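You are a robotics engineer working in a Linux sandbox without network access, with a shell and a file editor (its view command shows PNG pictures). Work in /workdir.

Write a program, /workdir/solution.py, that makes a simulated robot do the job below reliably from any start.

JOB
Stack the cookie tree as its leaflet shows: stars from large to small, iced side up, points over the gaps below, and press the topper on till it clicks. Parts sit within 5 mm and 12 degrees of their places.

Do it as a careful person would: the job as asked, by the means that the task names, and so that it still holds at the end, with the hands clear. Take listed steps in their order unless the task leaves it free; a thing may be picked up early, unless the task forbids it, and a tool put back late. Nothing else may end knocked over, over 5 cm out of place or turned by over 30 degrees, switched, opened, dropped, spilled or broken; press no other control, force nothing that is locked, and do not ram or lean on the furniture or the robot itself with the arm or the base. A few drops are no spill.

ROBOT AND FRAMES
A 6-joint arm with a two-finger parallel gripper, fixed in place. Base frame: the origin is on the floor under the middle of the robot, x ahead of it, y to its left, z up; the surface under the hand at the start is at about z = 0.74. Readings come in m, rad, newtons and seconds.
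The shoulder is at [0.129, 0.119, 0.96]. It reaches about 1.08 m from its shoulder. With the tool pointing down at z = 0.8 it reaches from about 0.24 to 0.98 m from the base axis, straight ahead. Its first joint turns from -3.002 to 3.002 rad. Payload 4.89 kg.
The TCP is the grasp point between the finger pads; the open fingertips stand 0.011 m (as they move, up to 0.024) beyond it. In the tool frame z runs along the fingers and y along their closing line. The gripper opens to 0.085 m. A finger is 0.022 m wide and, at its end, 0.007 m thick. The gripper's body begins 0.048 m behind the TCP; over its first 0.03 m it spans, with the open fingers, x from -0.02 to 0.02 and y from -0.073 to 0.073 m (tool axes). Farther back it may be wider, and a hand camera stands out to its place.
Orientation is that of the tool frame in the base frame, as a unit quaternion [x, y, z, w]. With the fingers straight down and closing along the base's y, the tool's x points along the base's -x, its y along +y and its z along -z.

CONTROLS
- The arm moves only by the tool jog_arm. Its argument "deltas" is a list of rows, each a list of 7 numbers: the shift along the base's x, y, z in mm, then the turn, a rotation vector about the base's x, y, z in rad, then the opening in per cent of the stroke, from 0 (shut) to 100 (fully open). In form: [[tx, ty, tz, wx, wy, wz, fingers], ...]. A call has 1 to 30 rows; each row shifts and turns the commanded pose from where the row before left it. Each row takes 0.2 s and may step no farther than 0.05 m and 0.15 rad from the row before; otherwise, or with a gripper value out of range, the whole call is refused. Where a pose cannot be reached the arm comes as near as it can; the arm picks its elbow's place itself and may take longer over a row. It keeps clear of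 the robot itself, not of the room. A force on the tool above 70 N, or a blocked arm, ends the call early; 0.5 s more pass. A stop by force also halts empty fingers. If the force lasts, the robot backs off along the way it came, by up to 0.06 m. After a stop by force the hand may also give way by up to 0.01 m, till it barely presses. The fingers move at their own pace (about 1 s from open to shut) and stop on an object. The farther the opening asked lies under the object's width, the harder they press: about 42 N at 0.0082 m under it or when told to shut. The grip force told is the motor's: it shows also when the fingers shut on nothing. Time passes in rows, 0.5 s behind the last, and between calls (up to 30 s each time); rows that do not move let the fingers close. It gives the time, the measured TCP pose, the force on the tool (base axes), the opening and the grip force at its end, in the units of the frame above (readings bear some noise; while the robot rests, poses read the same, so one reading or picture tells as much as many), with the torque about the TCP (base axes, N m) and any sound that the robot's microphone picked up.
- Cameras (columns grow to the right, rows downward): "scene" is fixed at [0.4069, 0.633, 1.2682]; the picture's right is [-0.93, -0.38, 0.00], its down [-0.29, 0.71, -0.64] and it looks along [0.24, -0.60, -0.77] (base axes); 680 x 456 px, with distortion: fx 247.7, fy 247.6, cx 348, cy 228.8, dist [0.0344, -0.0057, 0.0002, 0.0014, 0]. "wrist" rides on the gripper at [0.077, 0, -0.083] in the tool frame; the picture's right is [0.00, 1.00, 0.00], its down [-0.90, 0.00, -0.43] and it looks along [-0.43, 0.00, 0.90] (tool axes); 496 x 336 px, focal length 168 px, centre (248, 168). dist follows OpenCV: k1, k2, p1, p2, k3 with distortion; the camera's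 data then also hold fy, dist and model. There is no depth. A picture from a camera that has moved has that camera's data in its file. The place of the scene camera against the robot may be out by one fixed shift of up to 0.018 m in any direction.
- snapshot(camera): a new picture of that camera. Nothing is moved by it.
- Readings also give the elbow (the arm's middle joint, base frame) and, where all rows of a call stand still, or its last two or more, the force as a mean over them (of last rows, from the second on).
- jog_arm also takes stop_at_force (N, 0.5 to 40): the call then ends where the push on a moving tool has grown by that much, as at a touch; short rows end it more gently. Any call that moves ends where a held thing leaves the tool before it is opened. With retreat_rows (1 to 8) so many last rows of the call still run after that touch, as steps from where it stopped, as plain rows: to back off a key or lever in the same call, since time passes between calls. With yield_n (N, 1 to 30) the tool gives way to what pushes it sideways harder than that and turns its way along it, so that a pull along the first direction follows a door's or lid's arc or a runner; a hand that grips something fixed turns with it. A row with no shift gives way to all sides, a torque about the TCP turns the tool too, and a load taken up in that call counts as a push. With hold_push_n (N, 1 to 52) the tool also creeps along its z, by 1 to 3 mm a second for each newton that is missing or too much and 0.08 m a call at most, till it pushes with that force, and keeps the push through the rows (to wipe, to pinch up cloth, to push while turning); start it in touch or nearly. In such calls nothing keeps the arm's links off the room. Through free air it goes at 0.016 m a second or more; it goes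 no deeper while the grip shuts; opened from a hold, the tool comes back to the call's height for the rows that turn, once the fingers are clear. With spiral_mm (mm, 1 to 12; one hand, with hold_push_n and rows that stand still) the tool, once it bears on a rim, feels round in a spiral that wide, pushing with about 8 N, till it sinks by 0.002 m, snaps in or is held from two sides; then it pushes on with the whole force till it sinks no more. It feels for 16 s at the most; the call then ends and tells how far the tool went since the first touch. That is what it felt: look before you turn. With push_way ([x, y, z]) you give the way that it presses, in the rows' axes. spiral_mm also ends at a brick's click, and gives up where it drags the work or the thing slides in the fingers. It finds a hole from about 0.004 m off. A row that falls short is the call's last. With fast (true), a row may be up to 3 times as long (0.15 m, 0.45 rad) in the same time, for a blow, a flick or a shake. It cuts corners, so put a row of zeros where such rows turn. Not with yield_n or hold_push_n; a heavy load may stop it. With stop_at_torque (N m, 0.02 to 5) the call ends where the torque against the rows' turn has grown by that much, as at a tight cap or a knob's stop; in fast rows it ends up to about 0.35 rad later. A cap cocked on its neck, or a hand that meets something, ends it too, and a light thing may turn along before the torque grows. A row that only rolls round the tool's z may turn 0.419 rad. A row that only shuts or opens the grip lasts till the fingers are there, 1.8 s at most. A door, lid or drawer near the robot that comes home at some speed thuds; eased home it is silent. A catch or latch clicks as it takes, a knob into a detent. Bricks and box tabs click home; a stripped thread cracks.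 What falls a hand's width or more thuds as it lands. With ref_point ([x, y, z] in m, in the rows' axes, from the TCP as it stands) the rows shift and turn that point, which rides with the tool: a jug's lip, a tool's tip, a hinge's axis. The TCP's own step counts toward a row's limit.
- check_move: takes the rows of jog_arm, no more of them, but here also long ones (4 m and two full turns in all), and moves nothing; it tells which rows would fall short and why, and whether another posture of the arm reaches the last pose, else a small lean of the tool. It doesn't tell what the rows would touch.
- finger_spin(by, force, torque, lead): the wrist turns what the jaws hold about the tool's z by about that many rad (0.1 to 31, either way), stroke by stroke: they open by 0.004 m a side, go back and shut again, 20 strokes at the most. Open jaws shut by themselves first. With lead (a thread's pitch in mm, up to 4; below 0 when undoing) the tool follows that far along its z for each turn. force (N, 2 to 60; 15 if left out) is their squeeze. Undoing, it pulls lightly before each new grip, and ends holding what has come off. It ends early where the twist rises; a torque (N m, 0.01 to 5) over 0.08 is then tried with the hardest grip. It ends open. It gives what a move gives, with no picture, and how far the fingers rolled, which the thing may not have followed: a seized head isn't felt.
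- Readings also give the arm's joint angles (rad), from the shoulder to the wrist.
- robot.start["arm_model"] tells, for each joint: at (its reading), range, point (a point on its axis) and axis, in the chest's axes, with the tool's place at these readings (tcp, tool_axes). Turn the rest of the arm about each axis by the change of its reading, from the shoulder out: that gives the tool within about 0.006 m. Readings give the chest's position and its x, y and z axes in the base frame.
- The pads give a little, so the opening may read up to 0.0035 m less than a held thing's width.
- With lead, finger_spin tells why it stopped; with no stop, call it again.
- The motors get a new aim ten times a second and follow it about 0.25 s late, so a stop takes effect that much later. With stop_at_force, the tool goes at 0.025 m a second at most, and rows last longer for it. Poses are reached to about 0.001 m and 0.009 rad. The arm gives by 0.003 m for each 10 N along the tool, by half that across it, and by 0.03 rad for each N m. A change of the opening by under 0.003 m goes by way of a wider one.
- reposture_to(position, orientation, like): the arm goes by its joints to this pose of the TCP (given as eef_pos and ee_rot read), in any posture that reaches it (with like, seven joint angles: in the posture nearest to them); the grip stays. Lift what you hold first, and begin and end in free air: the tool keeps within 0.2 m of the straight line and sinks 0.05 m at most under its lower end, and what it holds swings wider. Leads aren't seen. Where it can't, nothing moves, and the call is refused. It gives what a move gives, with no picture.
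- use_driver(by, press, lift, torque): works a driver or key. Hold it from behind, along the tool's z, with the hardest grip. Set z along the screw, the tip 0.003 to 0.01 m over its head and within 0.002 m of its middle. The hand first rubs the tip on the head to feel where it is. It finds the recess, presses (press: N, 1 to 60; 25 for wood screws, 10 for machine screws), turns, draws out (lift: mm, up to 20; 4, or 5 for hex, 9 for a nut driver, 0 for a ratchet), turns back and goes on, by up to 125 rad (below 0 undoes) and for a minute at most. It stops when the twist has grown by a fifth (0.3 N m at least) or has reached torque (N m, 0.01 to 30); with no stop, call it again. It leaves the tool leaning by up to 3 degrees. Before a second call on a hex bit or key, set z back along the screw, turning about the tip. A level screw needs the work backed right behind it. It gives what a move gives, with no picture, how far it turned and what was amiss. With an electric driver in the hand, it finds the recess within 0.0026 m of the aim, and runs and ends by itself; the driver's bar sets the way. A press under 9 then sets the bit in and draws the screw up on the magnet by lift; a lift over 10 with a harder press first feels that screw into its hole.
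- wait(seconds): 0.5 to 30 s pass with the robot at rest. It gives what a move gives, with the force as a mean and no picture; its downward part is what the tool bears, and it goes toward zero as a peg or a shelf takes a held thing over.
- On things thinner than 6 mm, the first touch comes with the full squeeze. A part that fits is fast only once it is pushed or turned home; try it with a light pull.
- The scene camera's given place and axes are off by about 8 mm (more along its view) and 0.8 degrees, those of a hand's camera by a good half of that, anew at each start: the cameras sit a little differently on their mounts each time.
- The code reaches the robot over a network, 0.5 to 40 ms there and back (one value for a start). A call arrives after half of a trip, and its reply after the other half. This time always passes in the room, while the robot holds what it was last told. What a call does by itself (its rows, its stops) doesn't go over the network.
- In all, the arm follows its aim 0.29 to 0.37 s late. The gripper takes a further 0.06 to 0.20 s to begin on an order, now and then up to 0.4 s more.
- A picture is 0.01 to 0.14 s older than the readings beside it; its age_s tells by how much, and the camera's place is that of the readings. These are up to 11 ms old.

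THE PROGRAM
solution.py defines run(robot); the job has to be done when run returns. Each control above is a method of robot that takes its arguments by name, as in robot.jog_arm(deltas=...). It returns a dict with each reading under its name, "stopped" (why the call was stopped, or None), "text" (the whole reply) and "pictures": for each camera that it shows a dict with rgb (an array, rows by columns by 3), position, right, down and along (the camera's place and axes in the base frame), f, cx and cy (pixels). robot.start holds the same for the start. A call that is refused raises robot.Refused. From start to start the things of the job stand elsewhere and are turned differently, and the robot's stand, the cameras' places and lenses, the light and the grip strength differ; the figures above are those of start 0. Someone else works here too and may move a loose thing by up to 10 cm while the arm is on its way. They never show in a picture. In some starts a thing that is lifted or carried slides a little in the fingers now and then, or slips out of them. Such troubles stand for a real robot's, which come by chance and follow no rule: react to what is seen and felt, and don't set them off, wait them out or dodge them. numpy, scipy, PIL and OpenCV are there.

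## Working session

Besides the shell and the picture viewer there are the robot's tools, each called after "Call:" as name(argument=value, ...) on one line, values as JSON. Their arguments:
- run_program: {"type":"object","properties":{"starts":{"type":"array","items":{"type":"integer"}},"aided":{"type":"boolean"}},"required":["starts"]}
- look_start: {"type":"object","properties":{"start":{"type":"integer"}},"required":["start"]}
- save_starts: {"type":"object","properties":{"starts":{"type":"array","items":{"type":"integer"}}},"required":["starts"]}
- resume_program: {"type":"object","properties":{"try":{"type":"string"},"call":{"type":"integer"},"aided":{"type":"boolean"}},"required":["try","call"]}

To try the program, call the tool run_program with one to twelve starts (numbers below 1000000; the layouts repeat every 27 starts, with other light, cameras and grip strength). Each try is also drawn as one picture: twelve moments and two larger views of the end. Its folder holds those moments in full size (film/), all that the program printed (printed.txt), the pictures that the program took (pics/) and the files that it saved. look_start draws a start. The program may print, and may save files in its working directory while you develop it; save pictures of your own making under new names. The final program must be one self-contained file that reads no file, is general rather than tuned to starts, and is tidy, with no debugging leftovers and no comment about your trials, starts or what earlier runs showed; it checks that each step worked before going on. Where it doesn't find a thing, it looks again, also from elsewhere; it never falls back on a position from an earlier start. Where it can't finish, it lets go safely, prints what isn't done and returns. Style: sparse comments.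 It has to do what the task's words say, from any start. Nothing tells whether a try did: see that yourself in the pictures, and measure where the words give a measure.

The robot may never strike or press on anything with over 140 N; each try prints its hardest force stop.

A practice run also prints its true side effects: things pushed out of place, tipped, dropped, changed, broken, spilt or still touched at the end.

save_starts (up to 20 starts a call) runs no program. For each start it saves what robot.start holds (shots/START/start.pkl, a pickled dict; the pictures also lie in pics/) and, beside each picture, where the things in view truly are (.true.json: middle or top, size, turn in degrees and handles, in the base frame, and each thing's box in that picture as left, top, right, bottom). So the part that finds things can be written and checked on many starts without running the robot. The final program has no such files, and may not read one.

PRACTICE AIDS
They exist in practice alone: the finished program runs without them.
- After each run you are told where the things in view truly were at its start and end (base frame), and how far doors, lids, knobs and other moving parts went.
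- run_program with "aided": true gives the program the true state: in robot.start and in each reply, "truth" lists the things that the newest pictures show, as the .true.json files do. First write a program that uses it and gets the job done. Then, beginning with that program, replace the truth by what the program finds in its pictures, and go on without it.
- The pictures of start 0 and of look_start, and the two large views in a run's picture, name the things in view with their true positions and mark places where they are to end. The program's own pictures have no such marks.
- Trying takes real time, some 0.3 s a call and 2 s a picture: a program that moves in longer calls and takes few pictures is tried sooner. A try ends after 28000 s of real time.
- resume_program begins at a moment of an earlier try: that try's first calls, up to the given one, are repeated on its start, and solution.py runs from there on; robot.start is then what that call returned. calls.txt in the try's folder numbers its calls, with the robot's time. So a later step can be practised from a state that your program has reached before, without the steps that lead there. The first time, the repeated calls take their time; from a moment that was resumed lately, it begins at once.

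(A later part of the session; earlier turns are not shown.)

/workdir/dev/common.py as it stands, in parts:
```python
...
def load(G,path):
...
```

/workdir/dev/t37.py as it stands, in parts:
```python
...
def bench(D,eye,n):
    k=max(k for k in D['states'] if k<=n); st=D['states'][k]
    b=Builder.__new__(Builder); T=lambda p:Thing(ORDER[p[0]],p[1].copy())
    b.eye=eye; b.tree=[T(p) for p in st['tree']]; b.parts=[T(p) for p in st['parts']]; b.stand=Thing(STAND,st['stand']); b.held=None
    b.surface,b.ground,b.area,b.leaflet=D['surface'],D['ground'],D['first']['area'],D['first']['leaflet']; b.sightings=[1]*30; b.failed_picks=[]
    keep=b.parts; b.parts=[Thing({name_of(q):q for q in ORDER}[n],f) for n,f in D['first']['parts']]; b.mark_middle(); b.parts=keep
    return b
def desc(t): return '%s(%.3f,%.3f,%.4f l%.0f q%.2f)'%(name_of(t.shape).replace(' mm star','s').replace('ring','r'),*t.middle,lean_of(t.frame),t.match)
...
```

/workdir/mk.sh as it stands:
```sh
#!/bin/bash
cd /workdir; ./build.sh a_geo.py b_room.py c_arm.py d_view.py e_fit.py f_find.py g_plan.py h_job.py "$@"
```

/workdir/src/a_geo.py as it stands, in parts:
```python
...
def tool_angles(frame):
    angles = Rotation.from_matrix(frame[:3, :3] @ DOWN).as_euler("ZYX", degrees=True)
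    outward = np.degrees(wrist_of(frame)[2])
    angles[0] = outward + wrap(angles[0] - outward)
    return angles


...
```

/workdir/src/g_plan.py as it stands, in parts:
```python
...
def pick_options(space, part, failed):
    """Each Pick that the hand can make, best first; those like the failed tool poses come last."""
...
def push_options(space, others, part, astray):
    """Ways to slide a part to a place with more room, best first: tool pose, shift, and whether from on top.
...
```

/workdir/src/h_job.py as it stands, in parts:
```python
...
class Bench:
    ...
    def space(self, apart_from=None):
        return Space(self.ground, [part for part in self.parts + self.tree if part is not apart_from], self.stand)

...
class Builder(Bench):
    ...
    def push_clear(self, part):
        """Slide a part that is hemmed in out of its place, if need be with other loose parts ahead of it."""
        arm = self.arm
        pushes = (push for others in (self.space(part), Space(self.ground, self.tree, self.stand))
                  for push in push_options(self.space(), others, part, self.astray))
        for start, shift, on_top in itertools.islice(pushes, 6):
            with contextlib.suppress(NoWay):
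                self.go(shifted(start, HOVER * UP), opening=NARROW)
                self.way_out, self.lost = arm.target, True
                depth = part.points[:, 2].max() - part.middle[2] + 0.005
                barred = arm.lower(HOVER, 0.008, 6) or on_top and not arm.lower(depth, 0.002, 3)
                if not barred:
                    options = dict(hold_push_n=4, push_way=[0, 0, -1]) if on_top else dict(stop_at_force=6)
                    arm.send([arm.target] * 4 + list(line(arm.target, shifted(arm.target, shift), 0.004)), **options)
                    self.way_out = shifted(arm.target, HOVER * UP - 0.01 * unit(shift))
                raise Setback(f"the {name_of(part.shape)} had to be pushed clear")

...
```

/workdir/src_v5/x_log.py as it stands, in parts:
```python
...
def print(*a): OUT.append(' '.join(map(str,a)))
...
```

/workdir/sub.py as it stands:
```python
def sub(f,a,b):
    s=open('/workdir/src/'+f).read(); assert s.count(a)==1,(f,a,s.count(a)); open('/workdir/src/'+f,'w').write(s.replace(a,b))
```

```bash
cd /workdir; cat src/g_plan.py; cat src/x_log.py; cat lg.sh
```

```text
# ---------------------------------------------------------------- grips

class Grip:
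    """A tool pose in a part's frame; a firm grip holds the part well enough to mount it."""

    def __init__(self, contact, heading, tilt, width, cost, firm=True, face=np.eye(4)):
        axes = aim(heading, tilt)
        side = np.copysign(1, tilt)
        overlap = np.interp(abs(tilt), [0, 20, 30], [PAD, 0.005, 0.003])
        edge = np.array([side * PAD, 0, fingertip(width - 0.003)])
        self.tool = face @ pose(contact - side * overlap * level(heading) - axes @ edge, axes)
        self.pivot = pose(contact + 0.005 * UP, spin("z", heading))
        self.width, self.cost, self.firm = width, cost + abs(tilt - 22) / 40, firm
        self.heading, self.face = yaw_of(face @ self.pivot), face
        self.low, self.style = contact[2], (tilt, width, contact[2])


HOVER, NARROW = 0.045, 0.006
TILTS = (0, 20, 27, 34, 43)
LIFTS = ((0.001, 0), (0.003, 1), (0.005, 2.5))


def ring_grips():
    """Across its middle; the last ones are for a ring behind the tree, or one that stands on its rim."""
    headings = range(0, 360, 15)
    flat = [Grip(low * UP, heading, tilt, 2 * RING_RADIUS, cost)
            for heading in headings for tilt in TILTS for low, cost in LIFTS]
    behind = [Grip(0.001 * UP, heading, tilt, 2 * RING_RADIUS, 2, False) for heading in headings for tilt in (-15, -28)]
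    on_rim = [Grip(-0.002 * UP - 0.002 * level(heading) * np.sign(tilt), heading, tilt, 2 * RING_RADIUS, 5, False)
              for heading in headings for tilt in (45, -45, -60)]
    return flat + behind + on_rim


def star_grips(radius):
    """On two points, opposite or nearer together; those from the plain side are for turning it over."""
    grips = []
    for half, extra in ((90, 0), (60, 0.4), (30, 0.7)):
        back, side, _ = spin("z", half) @ [radius, STAR_TIP * (half < 90), 0]
        for heading, tilt, (low, cost) in itertools.product(range(half, half + 360, 60), TILTS, LIFTS):
            if 2 * side < STROKE - 0.008:
                place = (low * UP - back * level(heading), heading, tilt, 2 * side)
                grips.append(Grip(*place, cost + extra))
                grips.append(Grip(*place, cost + 1 - extra + 5 * (tilt < 40), False, flip(STAR_THICK)))
    return grips


def topper_grips():
    """On the faces of its plate; the others are for standing it up or bringing it nearer."""
    grips = [Grip((SOCKET_HEIGHT + 0.002) * UP, heading, tilt, PLATE_THICK, abs(tilt) / 12)
             for heading in (90, 270) for tilt in (0, 12, -12, 25)]
    grips += [Grip(0.001 * UP, heading + turn, tilt, 2 * SOCKET_RADIUS, 2, False)
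              for heading in (90, 270) for turn in (-15, 0, 15) for tilt in (40, -52, -60)]
    aside, rise, _ = PLATE_RADIUS * level(18)
    points = (TOPPER_HEIGHT - PLATE_RADIUS + rise) * UP
    for side in (0, 180):
        grips += [Grip(points - 0.007 * UP, side, tilt, 2 * aside, 2, False) for tilt in (0, 25)]
        lying = pose(points, spin("ZY", [side, 101])) @ pose(-0.0067 * UP)
        ways = ((0, 27, 2.3), (0, 36, 2), (180, -46, 2), (0, 0, 6), (180, 0, 6), (180, 20, 6))
        for (heading, tilt, cost), (low, extra) in itertools.product(ways, LIFTS):
            contact = (low + 0.0005) * UP + 0.003 * level(heading) * np.sign(tilt)
            grips.append(Grip(contact, heading, tilt, 2 * aside, cost + extra, False, lying))
    return grips


GRIPS = {RING: ring_grips(), TOPPER: topper_grips(), **{star: star_grips(star.radius) for star in STARS}}


def awkwardness(tools):
    """How far tool poses are from facing away from the robot."""
    return np.array([abs(tool_angles(tool)[0] - bearing(tool[:3, 3])) / 70 for tool in tools])


def other_side(tool):
    """A heading for a second view, turned from this tool's towards the easy side."""
    heading = tool_angles(tool)[0]
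    return heading - np.copysign(48, heading - bearing(tool[:3, 3]))


def repeats(tool, failed):
    return sum(apart(tool, other) < 0.02 and np.linalg.norm(tool - other) < 0.6 for other in failed)


Pick = namedtuple("Pick", "cost part grip tool opening direct")


def pick_options(space, part, failed):
    """Each Pick that the hand can make, best first; those like the failed tool poses come last."""
    picks = []
    grips = GRIPS[part.shape]
    for width in {grip.width for grip in grips}:
        left = [grip for grip in grips if grip.width == width]
        for room, margin, cost in ((0.014, 0.004, 0), (0.007, 0.002, 1.5)):
            opening = min(width + room, STROKE)
            tools = np.array([part.frame @ grip.tool for grip in left]).reshape(-1, 4, 4)
            free = tools[:, 2, 2] < -0.45
            for rise, span in ((0, opening), (0, width - 0.003), (0.015, opening)):
                free[free] = space.free(pose(rise * UP) @ tools[free], span, margin=margin)
            free[free] = space.free(pose(HOVER * UP) @ tools[free], opening, margin=0.004, gap=0.002)
            for grip, tool in zip(itertools.compress(left, free), tools[free]):
                total = cost + grip.cost + awkwardness([tool])[0] + 1.5 * repeats(tool, failed)
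                picks.append(Pick(total, part, grip, tool, opening, False))
            left = list(itertools.compress(left, ~free))
    return sorted(picks, key=lambda pick: pick.cost)


def push_options(space, others, part, astray):
    """Ways to slide a part to a place with more room, best first: tool pose, shift, and whether from on top.

    A topper that stands on its head is pushed high up, so that it lies down.
    """
    bottom, top = part.points[:, 2].min(), part.points[:, 2].max()
    low = top - 0.015 if part.shape is TOPPER and lean_of(part.frame) > 120 else bottom
    slides = []
    for way, length in itertools.product(range(0, 360, 15), (0.04, 0.08)):
        frames = np.array([shifted(part.frame, share * length * level(way)) for share in (0.2, 0.4, 0.7, 1)])
        on_table = astray[cell_of(frames[-1, :3, 3])] <= max(0.06, astray[cell_of(part.middle)])
        if on_table and others.above(frames, part.shape.points, 0, -0.004).all():
            picks = pick_options(others, Thing(part.shape, frames[-1]), [])
            room = np.linalg.norm((frames[-1, :3, 3] - others.rod[0])[:2])
            slides.append((picks[0].cost + 5 / len(picks) + 10 * length if picks else 30 - room, way, length))
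    tips = np.vstack([corners(box) for box in hand_boxes(NARROW)[:4]])
    tips = tips[tips[:, 2] == tips[:, 2].max()]
    stances = sorted(itertools.product(range(0, 360, 15), (0, 25, 40, -25)), key=lambda s: abs(wrap(s[0], 90)))
    for on_top, (_, way, length) in itertools.product((False, True), sorted(slides)):
        ahead = level(way)
        starts = np.array([pose(part.middle, aim(way + turn, tilt)) for turn, tilt in stances])
        for start in starts:
            leading = tips @ start[:3, :3].T
            behind = ((part.points - part.middle) @ ahead).min() - np.ptp(leading @ ahead) / 2 - 0.006
            lowest = leading[leading[:, 2] < leading[:, 2].min() + 0.001].mean(0)
            start[:3, 3] += -lowest if on_top else behind * ahead - leading.mean(0)
            start[2, 3] = (top if on_top else low) + 0.003 - lowest[2]
        shift = (0.035 if on_top else length + 0.01) * ahead
        for share in np.linspace(0, 1, 6):
            starts = starts[space.free(pose(share * HOVER * UP) @ starts, NARROW)]
            starts = starts[others.free(pose(share * shift) @ starts, NARROW)]
        if len(starts):
            yield starts[0], shift, on_top


def mount_pose(space, seats, grip):
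    """The seat, of those given, at which this grip best slides the part down the rod."""
    tools = np.array([seat @ grip.tool for seat in seats])
    drop = space.rod[-1, 2] + HOVER - seats[0][2, 3]
    for k in np.argsort(awkwardness(tools)):
        way = np.array([shifted(tools[k], rise * UP) for rise in np.linspace(0, drop, 12)])
        if all(space.free(way, gap, threaded=True).all() for gap in (grip.width - 0.003, grip.width + 0.012)):
            return seats[k]
    return None


import pickle, time, traceback
LOG=[]; PICS=[]
_run=run
class Spy:
    def __init__(s,r): s.r=r; s.start=r.start; s.Refused=r.Refused; s.n=0; s.t=0; s.truth=None
    def jog_arm(s,**k):
        o=s.r.jog_arm(**k); s.n+=1; s.t=o['time_s']; s.last=o
        known=('time_s','eef_pos','ee_rot','contact_force','mean force','ft_torque','width','finger_force','joint angles','elbow','joints allow','chest')
        extra=[l.replace('the force on the tool changed by as much as was asked','touch').split('; the commanded')[0] for l in o['text'].split('\n') if not l.startswith(known)]
        LOG.append((s.n,k,{a:b for a,b in o.items() if a!='pictures'}))
        if extra or o['stopped']: print('   [%d] %s F%s w%.4f z%.4f'%(s.n,extra,o['contact_force'],o['width'],o['eef_pos'][2]))
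        return o
    def snapshot(s,**k):
        o=s.r.snapshot(**k); s.n+=1; s.truth=o.get('truth')
        p=dict(o['pictures'][k['camera']]); p['rgb']=cv2.imencode('.png',p['rgb'])[1]
        PICS.append(dict(n=s.n,pic=p,truth=s.truth,reply={a:b for a,b in getattr(s,'last',s.start).items() if a not in('pictures','truth','arm_model')},stage=list(STAGE),
            seat=B[0].eye.seat,held=B[0].held and (name_of(B[0].held.shape),B[0].held.frame),stand=B[0].stand and B[0].stand.frame,level=len(B[0].tree)))
        return o
    def __getattr__(s,a): return getattr(s.r,a)
STAGE=[]; B=[]; SPY=[]
def desc(t): return '%s(%.3f,%.3f,%.4f l%.0f q%.2f)'%(name_of(t.shape).replace(' mm star','s').replace('ring','r'),*t.frame[:3,3],lean_of(t.frame),t.match)
def hook(cls,name,after=None,before=None):
    f=getattr(cls,name)
    def g(self,*a,**k):
        STAGE.append(name)
        try:
            if before: before(self,*a,**k)
            r=f(self,*a,**k)
            if after: after(self,r,*a,**k)
            return r
        finally: STAGE.pop()
    setattr(cls,name,g)
OUT=[]
def print(*a): OUT.append(' '.join(map(str,a)))
def P(*a): print('[%d %.0fs]'%(SPY[0].n,SPY[0].t),*a)
_init=Bench.__init__
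def init(self,robot): B.append(self); _init(self,robot)
Bench.__init__=init
hook(Bench,'survey',lambda s,r,*a,**k:P('survey',len(s.parts),' '.join(desc(t) for t in sorted(s.parts,key=lambda t:t.shape is not s.wanted)[:17 if not s.tree else 8])))
FIRST={}
def keep(s,r,*a,**k):
    if not FIRST: FIRST.update(parts=[(name_of(t.shape),t.frame.copy()) for t in s.parts],stand=s.stand.frame.copy(),ground=s.ground.copy(),surface=s.surface.copy(),area=s.area.copy(),leaflet=s.leaflet.copy(),tool=s.arm.tool.copy())
hook(Bench,'survey',keep)
hook(Builder,'fetch',lambda s,r,sh:P('  fetched',r,'style','%d %.0f %.0f'%(s.grip.style[0],s.grip.style[1]*1000,s.grip.style[2]*1000),'ang',tool_angles(s.arm.tool).round(),'w %.4f'%s.arm.width,'off',((s.held.frame-inverse(s.grip.tool))[:3,3]*1000).round(1)))
def truly(t):
    L=[x for x in SPY[0].truth or [] if t.shape.kind in x['name'] and np.linalg.norm(x['centre']-t.middle)<.02]
    return ' '.join('TRUE d%s tilt %s size %.0f'%(((t.middle-x['centre'])*1e3).round(),x['tilt'],x['size'][0]*1e3) for x in L[:1])
hook(Builder,'take',None,lambda s,p:P('  take',desc(p.part),truly(p.part)))
hook(Builder,'add',None,lambda s,sh:P('ADD',len(s.tree),name_of(sh)))
hook(Builder,'set_aside',lambda s,r:P('  aside',desc(s.parts[-1])))
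hook(Builder,'mount')
hook(Builder,'push_clear',None,lambda s,p:P('  PUSH?',desc(p)))
hook(Builder,'thread'); hook(Builder,'press'); hook(Builder,'take_stock')
FITS=[]
_fit0=fit
def fit(*a,**k):
    r=_fit0(*a,**k); FITS.append(r); del FITS[:-12]; return r
def loadinfo(s,r,v):
    d=difference(v.load.frame@s.grip.pivot,s.arm.tool@s.held.frame@s.grip.pivot)
    P('  load q%.2f'%max(t.match for t in FITS[-(5 if s.held.shape in STARS else 2):]),'up %.1f hinge %.1f yaw %.1f'%(d[2]*1e3,-np.degrees(d[4]),np.degrees(d[5])))
hook(Builder,'check_load',loadinfo)
hook(Builder,'let_go',None,lambda s:P('  let go at',desc(Thing(s.held.shape,s.arm.tool@s.held.frame)),'F',s.arm.reply['contact_force'],'ang',tool_angles(s.arm.tool).round()))
def insp(s,r,sh,vs):
    t=ranked(FITS[-(1 if sh is RING else 12 if sh is TOPPER else 6):])[0]; q=t.match
    P('  inspect',r is not None,len(vs),desc(t),'q%.2f'%q,'dyaw %.1f'%wrap(yaw_of(t.frame)-yaw_of(s.seats(sh)[0]),60),'dz %.1f'%(1000*(t.frame[2,3]-s.seats(sh)[0][2,3])))
hook(Builder,'find_on_rod',insp)
hook(Builder,'take_on_rod',None,lambda s,t,a:P('  TURN' if 'take_off' not in STAGE else '  OFF',name_of(t)))
hook(Builder,'take_off')
def treeinfo(s,r):
    tr={int(round((.114-x['size'][0])/.01)):x['yaw'] for p in PICS[-2:] for x in p['truth'] or [] if 'star' in x['name'] and x['centre'][2]>.77}
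    P('  tree surplus',r,'turn %.0f'%s.turn,' '.join('%.0f(%s)'%(wrap(yaw_of(t.frame)-30*k-s.turn,60),'%.0f'%wrap(tr[k]-30*k-s.turn,60) if k in tr else '?') for k,t in enumerate(s.tree[1::2])))
hook(Builder,'check_tree',treeinfo)
hook(Bench,'calibrate_on_stand',lambda s,r,v:P('keen %.2f'%s.eye.keen))
hook(Bench,'fit_stand',lambda s,r,v:P('  stand',len(v),'q%.2f'%r.match,((r.frame-s.stand.frame)[:2,3]*1e3).round(1)))
STATES={}
def state(s):
    th=lambda t:t and (ORDER.index(t.shape),t.frame.copy())
    STATES[SPY[0].n]=dict(tree=[th(t) for t in s.tree],parts=[th(t) for t in s.parts],stand=s.stand and s.stand.frame.copy(),held=th(s.held),grip=s.held and GRIPS[s.held.shape].index(s.grip),
        way_out=s.way_out,target=s.arm.target,opening=s.arm.opening,lost=s.lost,tries=s.tries,seat=s.eye.seat.copy())
hook(Builder,'take_stock',None,state)
_fit=fit
def run(robot):
    spy=Spy(robot); SPY.append(spy)
    try: _run(spy)
    except Exception: print(traceback.format_exc())
    P('END',len(B[0].tree),'cpu %.0f'%time.process_time())
    for k in range(0,len(PICS),90): pickle.dump(PICS[k:k+90],open('P%02d.pkl'%(k//90),'wb'))
    flips={(round(x['size'][0]*1e3),x['tilt']) for p in PICS[-12:] for x in p['truth'] or [] if 'star' in x['name'] and x['centre'][2]>.77 and x['tilt']>8}
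    OUT[-1]+=' tilted %s'%flips if flips else ''
    pickle.dump(dict(states=STATES,first=FIRST,log=LOG,pics=[],eye=(B[0].eye.gain,B[0].eye.offset,B[0].eye.seat,B[0].eye.keen),ground=B[0].ground,surface=B[0].surface),open('D.pkl','wb'))
    open('log.txt','w').write('\n'.join(OUT)+'\n')
    __import__('builtins').print('\n'.join([l[:200] for l in OUT if l.startswith(('Try','Not','Trace')) or 'TURN' in l][-5:]+OUT[-1:]))
#!/bin/bash
grep -v -E "touch|stand [12] q0.[5-9]|  load|let go|ADD|dropped on" /workdir/runs/$1/log.txt | sed -E 's/(survey [0-9]+ [^)]*\)).*/\1/' | cut -c1-150
```

```bash
cd /workdir; cp -r src src_v6; python3 - <<'E'
from sub import sub
sub('g_plan.py','''    for on_top, (_, way, length) in itertools.product((False, True), sorted(slides)):
''','''    options = [(cost + 8 * on_top, way, length, on_top) for cost, way, length in slides for on_top in (False, True)]
    for _, way, length, on_top in sorted(options):
''')
E
./lg.sh 035_start68 | head -50; cat dev/t37.py | head -60; cat res.sh; cat src/x_resume.py
```

```text
[14 3094s] survey 1 topper(0.894,0.039,0.7760 l145 q0.61)
[18 3108s]   PUSH? topper(0.892,0.039,0.7755 l144 q0.61)
Trying again: the topper had to be pushed clear.
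[30 3136s]   inspect False 2 topper(0.682,0.143,0.9437 l0 q0.13) q0.13 dyaw 7.5 dz -1.3
[44 3158s] survey 1 topper(0.886,0.071,0.7560 l103 q0.60)
[48 3167s]   tree surplus 0 turn 76 -0(-1) -4(-6) 1(0) 3(0) 1(0) 0(0) 1(0) 0(?)
[52 3178s]   PUSH? topper(0.889,0.075,0.7555 l101 q0.72)
Trying again: the topper had to be pushed clear.
[66 3220s]   inspect False 2 topper(0.682,0.142,0.9434 l1 q0.12) q0.12 dyaw 28.9 dz -1.6
[80 3242s] survey 1 topper(0.906,0.103,0.7565 l104 q0.64)
[84 3252s]   tree surplus 0 turn 76 -1(-1) -4(-6) 0(0) 3(0) 1(0) -0(0) 1(0) 0(?)
[88 3262s]   PUSH? topper(0.909,0.105,0.7575 l104 q0.64)
Trying again: the topper had to be pushed clear.
[102 3301s]   inspect False 2 topper(0.683,0.142,0.9432 l0 q0.13) q0.13 dyaw -28.5 dz -1.8
[116 3323s] survey 1 topper(0.906,0.110,0.7570 l105 q0.57)
[120 3332s]   tree surplus 0 turn 76 -0(-1) -4(-6) 1(0) 3(0) 1(0) 0(0) 1(0) 0(?)
[124 3343s]   PUSH? topper(0.908,0.110,0.7611 l110 q0.64)
Trying again: the topper had to be pushed clear.
[138 3382s]   inspect False 2 topper(0.682,0.143,0.9436 l1 q0.13) q0.13 dyaw 2.6 dz -1.4
[152 3404s] survey 1 topper(0.912,0.124,0.7523 l97 q0.58)
[156 3414s]   tree surplus 0 turn 76 -0(-1) -4(-6) 0(0) 4(0) 1(0) 0(0) 1(0) 0(?)
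[160 3425s]   PUSH? topper(0.913,0.125,0.7556 l101 q0.72)
Trying again: the topper had to be pushed clear.
[172 3453s]   inspect False 2 topper(0.682,0.143,0.9434 l1 q0.12) q0.12 dyaw 3.6 dz -1.6
[186 3475s] survey 1 topper(0.921,0.150,0.7566 l105 q0.57)
[190 3485s]   tree surplus 0 turn 76 0(-1) -4(-6) 1(0) 3(0) 1(0) 1(0) 1(0) -0(?)
[194 3496s]   PUSH? topper(0.924,0.151,0.7543 l96 q0.68)
Trying again: the topper had to be pushed clear.
[208 3535s]   inspect False 2 topper(0.683,0.143,0.9431 l0 q0.13) q0.13 dyaw 4.3 dz -1.9
[222 3558s] survey 1 topper(0.924,0.177,0.7537 l97 q0.60)
[226 3568s]   tree surplus 0 turn 76 0(-1) -4(-6) 0(0) 3(0) 0(0) 1(0) 0(0) 0(?)
[230 3578s]   PUSH? topper(0.926,0.177,0.7535 l96 q0.65)
Trying again: the topper had to be pushed clear.
[244 3617s]   inspect False 2 topper(0.683,0.143,0.9432 l0 q0.13) q0.13 dyaw 3.1 dz -1.8
[258 3640s] survey 1 topper(0.920,0.189,0.7581 l105 q0.56)
[262 3649s]   tree surplus 0 turn 76 0(-1) -4(-6) 1(0) 4(0) 0(0) 1(0) 0(0) 0(?)
[280 3683s] survey 1 topper(0.924,0.190,0.7548 l102 q0.55)
[298 3720s] survey 1 topper(0.923,0.189,0.7557 l104 q0.58)
[316 3757s] survey 1 topper(0.924,0.188,0.7529 l98 q0.60)
Not done: no topper was found within reach. Not on the tree: topper.
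[321 3777s] END 16 cpu 68
from common import *
mods('a','b','c','d','e','f','g','h'); G=globals()
def bench(D,eye,n):
    k=max(k for k in D['states'] if k<=n); st=D['states'][k]
    b=Builder.__new__(Builder); T=lambda p:Thing(ORDER[p[0]],p[1].copy())
    b.eye=eye; b.tree=[T(p) for p in st['tree']]; b.parts=[T(p) for p in st['parts']]; b.stand=Thing(STAND,st['stand']); b.held=None
    b.surface,b.ground,b.area,b.leaflet=D['surface'],D['ground'],D['first']['area'],D['first']['leaflet']; b.sightings=[1]*30; b.failed_picks=[]
    keep=b.parts; b.parts=[Thing({name_of(q):q for q in ORDER}[n],f) for n,f in D['first']['parts']]; b.mark_middle(); b.parts=keep
    return b
def desc(t): return '%s(%.3f,%.3f,%.4f l%.0f q%.2f)'%(name_of(t.shape).replace(' mm star','s').replace('ring','r'),*t.middle,lean_of(t.frame),t.match)
if __name__=='__main__':
    D,eye=load(G,'/workdir/runs/020_start0/D.pkl')
    V=lambda a,b:[p['view'] for p in D['pics'] if a<=p['n']<=b]
    b=bench(D,eye,165); s0=b.stand.frame.copy()
    for d in ((-6,-2),(6,3),(0,8),(9,0),(-8,5)):
        b.stand=Thing(STAND,shifted(s0,np.r_[d,0]/1000)); r=b.fit_stand(V(167,169)); print(d,((r.frame-s0)[:2,3]*1e3).round(1),'%.2f'%r.match)
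    b=bench(D,eye,165); b.look_at=lambda *a:[]
    for rng in ((173,189),(191,203)):
        t=time.process_time(); b.survey(views=V(*rng)); print(len(b.parts),[desc(p) for p in b.parts if p.shape is not RING],'%.1f'%(time.process_time()-t))
    views=V(173,189); known=[b.stand]+b.tree+[p for p in b.parts if p.shape is not STARS[2]]
    g=find_tumbled(STARS[2],views,b.area,known); print([desc(x) for x in g[:4]])
    nearest=best_views(b.uncovered(views,g[0].points[:,2].min()),g[0].middle,5); print(len(nearest))
    p=settle_on(g,nearest); print(desc(p),is_real(p,nearest))
    cv2.imwrite('/workdir/pics/s6.png',np.hstack([overlay(G,p,v,90,4) for v in nearest])[...,::-1])
#!/bin/bash
cd /workdir; ./mk.sh x_log.py x_resume.py; sed -i "s/RUNNAME/$1/; s/CALLNO/$2/" solution.py


RES=('RUNNAME',CALLNO)
_init2=Builder.__init__
def init2(s,robot):
    D=pickle.load(open('/workdir/runs/%s/D.pkl'%RES[0],'rb')); st=D['states'][max(k for k in D['states'] if k<=RES[1])]
    robot.start=dict(robot.start); robot.start['pictures']=robot.r.snapshot(camera='wrist')['pictures']
    _init2(s,robot); T=lambda p:Thing(ORDER[p[0]],p[1].copy())
    s.eye.gain,s.eye.offset,s.eye.seat,s.eye.keen=D['eye']
    s.tree=[T(p) for p in st['tree']]; s.parts=[T(p) for p in st['parts']]; s.stand=Thing(STAND,st['stand'])
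    s.surface,s.ground,s.area,s.leaflet=D['surface'],D['ground'],D['first']['area'],D['first']['leaflet']; s.sightings=[1]*30
    s.arm.opening=st['opening'] if st['held'] else min(robot.start['width'],STROKE)
    if st['held']: s.held=T(st['held']); s.grip=GRIPS[s.held.shape][st['grip']]
    keep=s.parts; s.parts=[Thing({name_of(q):q for q in ORDER}[n],f) for n,f in D['first']['parts']]; s.mark_middle(); s.parts=keep
    s.lost=st['lost']; s.way_out=st['way_out']
Builder.__init__=init2
```

```bash
cd /workdir/dev; cat > t60.py <<'E'
from t37 import *; import t37; globals().update(vars(t37))
D,eye=load(G,'/workdir/runs/035_start68/D.pkl')
for n in (84,120,160,230,280):
    ks=[k for k in sorted(D['states']) if k>=n]
    b=bench(D,eye,ks[0]); part=b.parts[0]
    t=time.process_time()
    P=list(itertools.islice(push_options(b.space(),b.space(part),part,b.astray),4))
    print(n,desc(part),len(pick_options(b.space(part),part,[])),[( (s*1e3).round()[:2].tolist(),o,tool_angles(st).round().tolist()) for st,s,o in P],'%.1f'%(time.process_time()-t))
E
OMP_NUM_THREADS=1 timeout 500 python3 t60.py
```

```text
84 topper(0.913,0.083,0.7517 l104 q0.00) 0 [([-23.0, 87.0], False, [-135.0, 25.0, 0.0]), ([-13.0, 48.0], False, [-150.0, 25.0, 0.0]), ([-34.0, 9.0], True, [-105.0, 0.0, 0.0]), ([-35.0, 0.0], True, [-90.0, 0.0, 0.0])] 0.7
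120 topper(0.913,0.089,0.7532 l110 q0.00) 0 [([-23.0, 87.0], False, [-135.0, 25.0, 0.0]), ([-35.0, 0.0], True, [-90.0, 0.0, 0.0]), ([-34.0, 9.0], True, [-105.0, 0.0, 0.0]), ([-34.0, -9.0], True, [-165.0, 0.0, 0.0])] 0.8
160 topper(0.915,0.103,0.7511 l101 q0.00) 0 [([-23.0, 87.0], False, [45.0, -40.0, 0.0]), ([-13.0, 48.0], False, [-150.0, 25.0, 0.0]), ([-25.0, -25.0], True, [-135.0, 0.0, 0.0]), ([-18.0, -30.0], True, [-120.0, 0.0, 0.0])] 0.7
230 topper(0.921,0.155,0.7512 l96 q0.00) 0 [([-18.0, -30.0], True, [-120.0, 0.0, 0.0]), ([-30.0, -18.0], True, [-60.0, 0.0, 0.0]), ([-25.0, -25.0], True, [-135.0, 0.0, 0.0]), ([-9.0, -34.0], True, [-105.0, 0.0, 0.0])] 0.8Traceback (most recent call last):
  File "/workdir/dev/t60.py", line 5, in <module>
    b=bench(D,eye,ks[0]); part=b.parts[0]
                  ~~^^^
IndexError: list index out of range
```

```bash
cd /workdir; python3 - <<'E'
from sub import sub
sub('g_plan.py','cost + 8 * on_top, way, length, on_top) for cost, way, length in slides for on_top in (False, True)]','cost + drag_cost * on_top, way, length, on_top)\n               for cost, way, length in slides for on_top in (False, True)]')
sub('g_plan.py','def push_options(space, others, part, astray):','def push_options(space, others, part, astray, drag_cost):')
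sub('h_job.py','push_options(self.space(), others, part, self.astray))','push_options(self.space(), others, part, self.astray, 8 - 3 * self.tries))')
E
grep -n "^RES" solution.py; head -3 runs/035_start68/calls.txt; wc -l runs/035_start68/calls.txt; ls runs/035_start68; tail -2 runs/035_start68/calls.txt
```

```text
1971:RES=('031_start68',1573)
1 2.9 s jog_arm
2 3.0 s snapshot
3 6.7 s jog_arm
1895 runs/035_start68/calls.txt
D.pkl
P00.pkl
P01.pkl
calls.txt
film
film.png
log.txt
pics
printed.txt
solution.py
1894 3771.1 s snapshot
1895 3776.6 s jog_arm
```

```bash
cd /workdir; ./res.sh 031_start68 1573
```

```text
(no output)
```

Call:
resume_program(try="031_start68", call=1573, aided=true)

```text
start 68: the program ran to its end; ended at 3421 s after 164 calls; force stops 0; side effects: none; picture: runs/036_start68/film.png
truly, at the start (base frame, m): tree stand middle [0.682, 0.143, 0.849], turned -176.0 degrees; fondant ring middle [0.579, 0.577, 0.745], turned 160.0 degrees; star cookie middle [0.882, 0.498, 0.754], turned 72.0 degrees; fondant ring middle [0.765, 0.327, 0.753], turned -98.0 degrees; star cookie middle [0.851, -0.162, 0.754], turned 118.0 degrees; fondant ring middle [0.462, 0.212, 0.745], turned 135.0 degrees; star cookie middle [0.844, 0.029, 0.754], turned -154.0 degrees; fondant ring middle [0.628, 0.02, 0.753], turned -36.0 degrees; star cookie middle [0.725, 0.41, 0.754], turned 50.0 degrees; fondant ring middle [0.559, 0.088, 0.745], turned -6.0 degrees; star cookie middle [0.724, -0.293, 0.746], turned -107.0 degrees; fondant ring middle [0.871, -0.28, 0.745], turned 170.0 degrees; star cookie middle [0.826, 0.154, 0.746], turned 27.0 degrees; fondant ring middle [0.731, -0.06, 0.753], turned -103.0 degrees; star cookie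 middle [0.461, 0.415, 0.746], turned 129.0 degrees; fondant ring middle [0.536, -0.058, 0.745], turned -128.0 degrees
truly, at the end (base frame, m): tree stand middle [0.682, 0.143, 0.849], turned -176.0 degrees; star cookie middle [0.682, 0.143, 0.779], turned 15.0 degrees; star cookie middle [0.683, 0.143, 0.802], turned 160.0 degrees; star cookie middle [0.683, 0.143, 0.824], turned -164.0 degrees; star cookie middle [0.683, 0.143, 0.847], turned 46.0 degrees; star cookie middle [0.683, 0.142, 0.87], turned -104.0 degrees; fondant ring middle [0.683, 0.143, 0.927], turned -164.0 degrees; star cookie middle [0.683, 0.143, 0.893], turned -134.0 degrees; star cookie middle [0.683, 0.143, 0.916], turned 76.0 degrees; star cookie middle [0.682, 0.143, 0.939], turned 46.0 degrees; sugar topper middle [0.682, 0.143, 0.97], turned 77.0 degrees
Trying again: the topper had to be pushed clear.
Trying again: the topper had to be pushed clear.
Trying again: the topper had to be pushed clear.
[163 3421s] END 17 cpu 34
```

```bash
cd /workdir; ./lg.sh 036_start68 | head -40; ./mk.sh x_log.py
```

```text
[14 3095s] survey 1 topper(0.893,0.040,0.7766 l147 q0.62)
[18 3108s]   PUSH? topper(0.891,0.032,0.7746 l141 q0.60)
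Trying again: the topper had to be pushed clear.
[30 3136s]   inspect False 2 topper(0.682,0.143,0.9434 l1 q0.13) q0.13 dyaw -2.7 dz -1.6
[44 3158s] survey 1 topper(0.887,0.072,0.7564 l104 q0.58)
[48 3169s]   tree surplus 0 turn 76 0(-1) -4(-6) 0(-0) 3(-0) 1(-0) -0(-0) 0(-0) 0(-0)
[52 3180s]   PUSH? topper(0.889,0.076,0.7560 l101 q0.64)
Trying again: the topper had to be pushed clear.
[66 3221s]   inspect False 2 topper(0.682,0.143,0.9432 l1 q0.12) q0.12 dyaw 7.4 dz -1.8
[80 3243s] survey 1 topper(0.901,0.098,0.7555 l104 q0.65)
[84 3254s]   tree surplus 0 turn 76 -0(-1) -4(-6) 0(-0) 4(-0) 1(-0) -0(-0) 0(-0) 0(-0)
[88 3265s]   PUSH? topper(0.904,0.101,0.7544 l98 q0.62)
Trying again: the topper had to be pushed clear.
[100 3293s]   inspect False 2 topper(0.683,0.142,0.9437 l0 q0.13) q0.13 dyaw 8.3 dz -1.3
[114 3316s] survey 1 topper(0.908,0.137,0.7540 l99 q0.58)
[118 3326s]   tree surplus 0 turn 76 0(-1) -4(-6) 0(-0) 4(-0) 1(-0) 0(-0) 0(-0) 0(-0)
[124 3341s]   take topper(0.911,0.135,0.7547 l100 q0.68) TRUE d[-0. -1.  2.] tilt 100 size 33
[130 3349s]   fetched False style 36 32 2 ang [ 70. -35.  -4.] w 0.0327 off [0.1 0.  0.4]
[137 3369s]   aside topper(0.640,-0.032,0.7480 l0 q0.00)
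[144 3385s]   take topper(0.640,-0.031,0.7480 l0 q0.64) TRUE d[-1.  0.  0.] tilt 0 size 33
[148 3391s]   fetched True style 0 9 19 ang [ 6. -0. -0.] w 0.0101 off [0.4 0.  0.3]
[162 3417s]   inspect True 1 topper(0.683,0.143,0.9466 l0 q0.51) q0.51 dyaw 5.6 dz 1.6
[163 3421s] END 17 cpu 34
```

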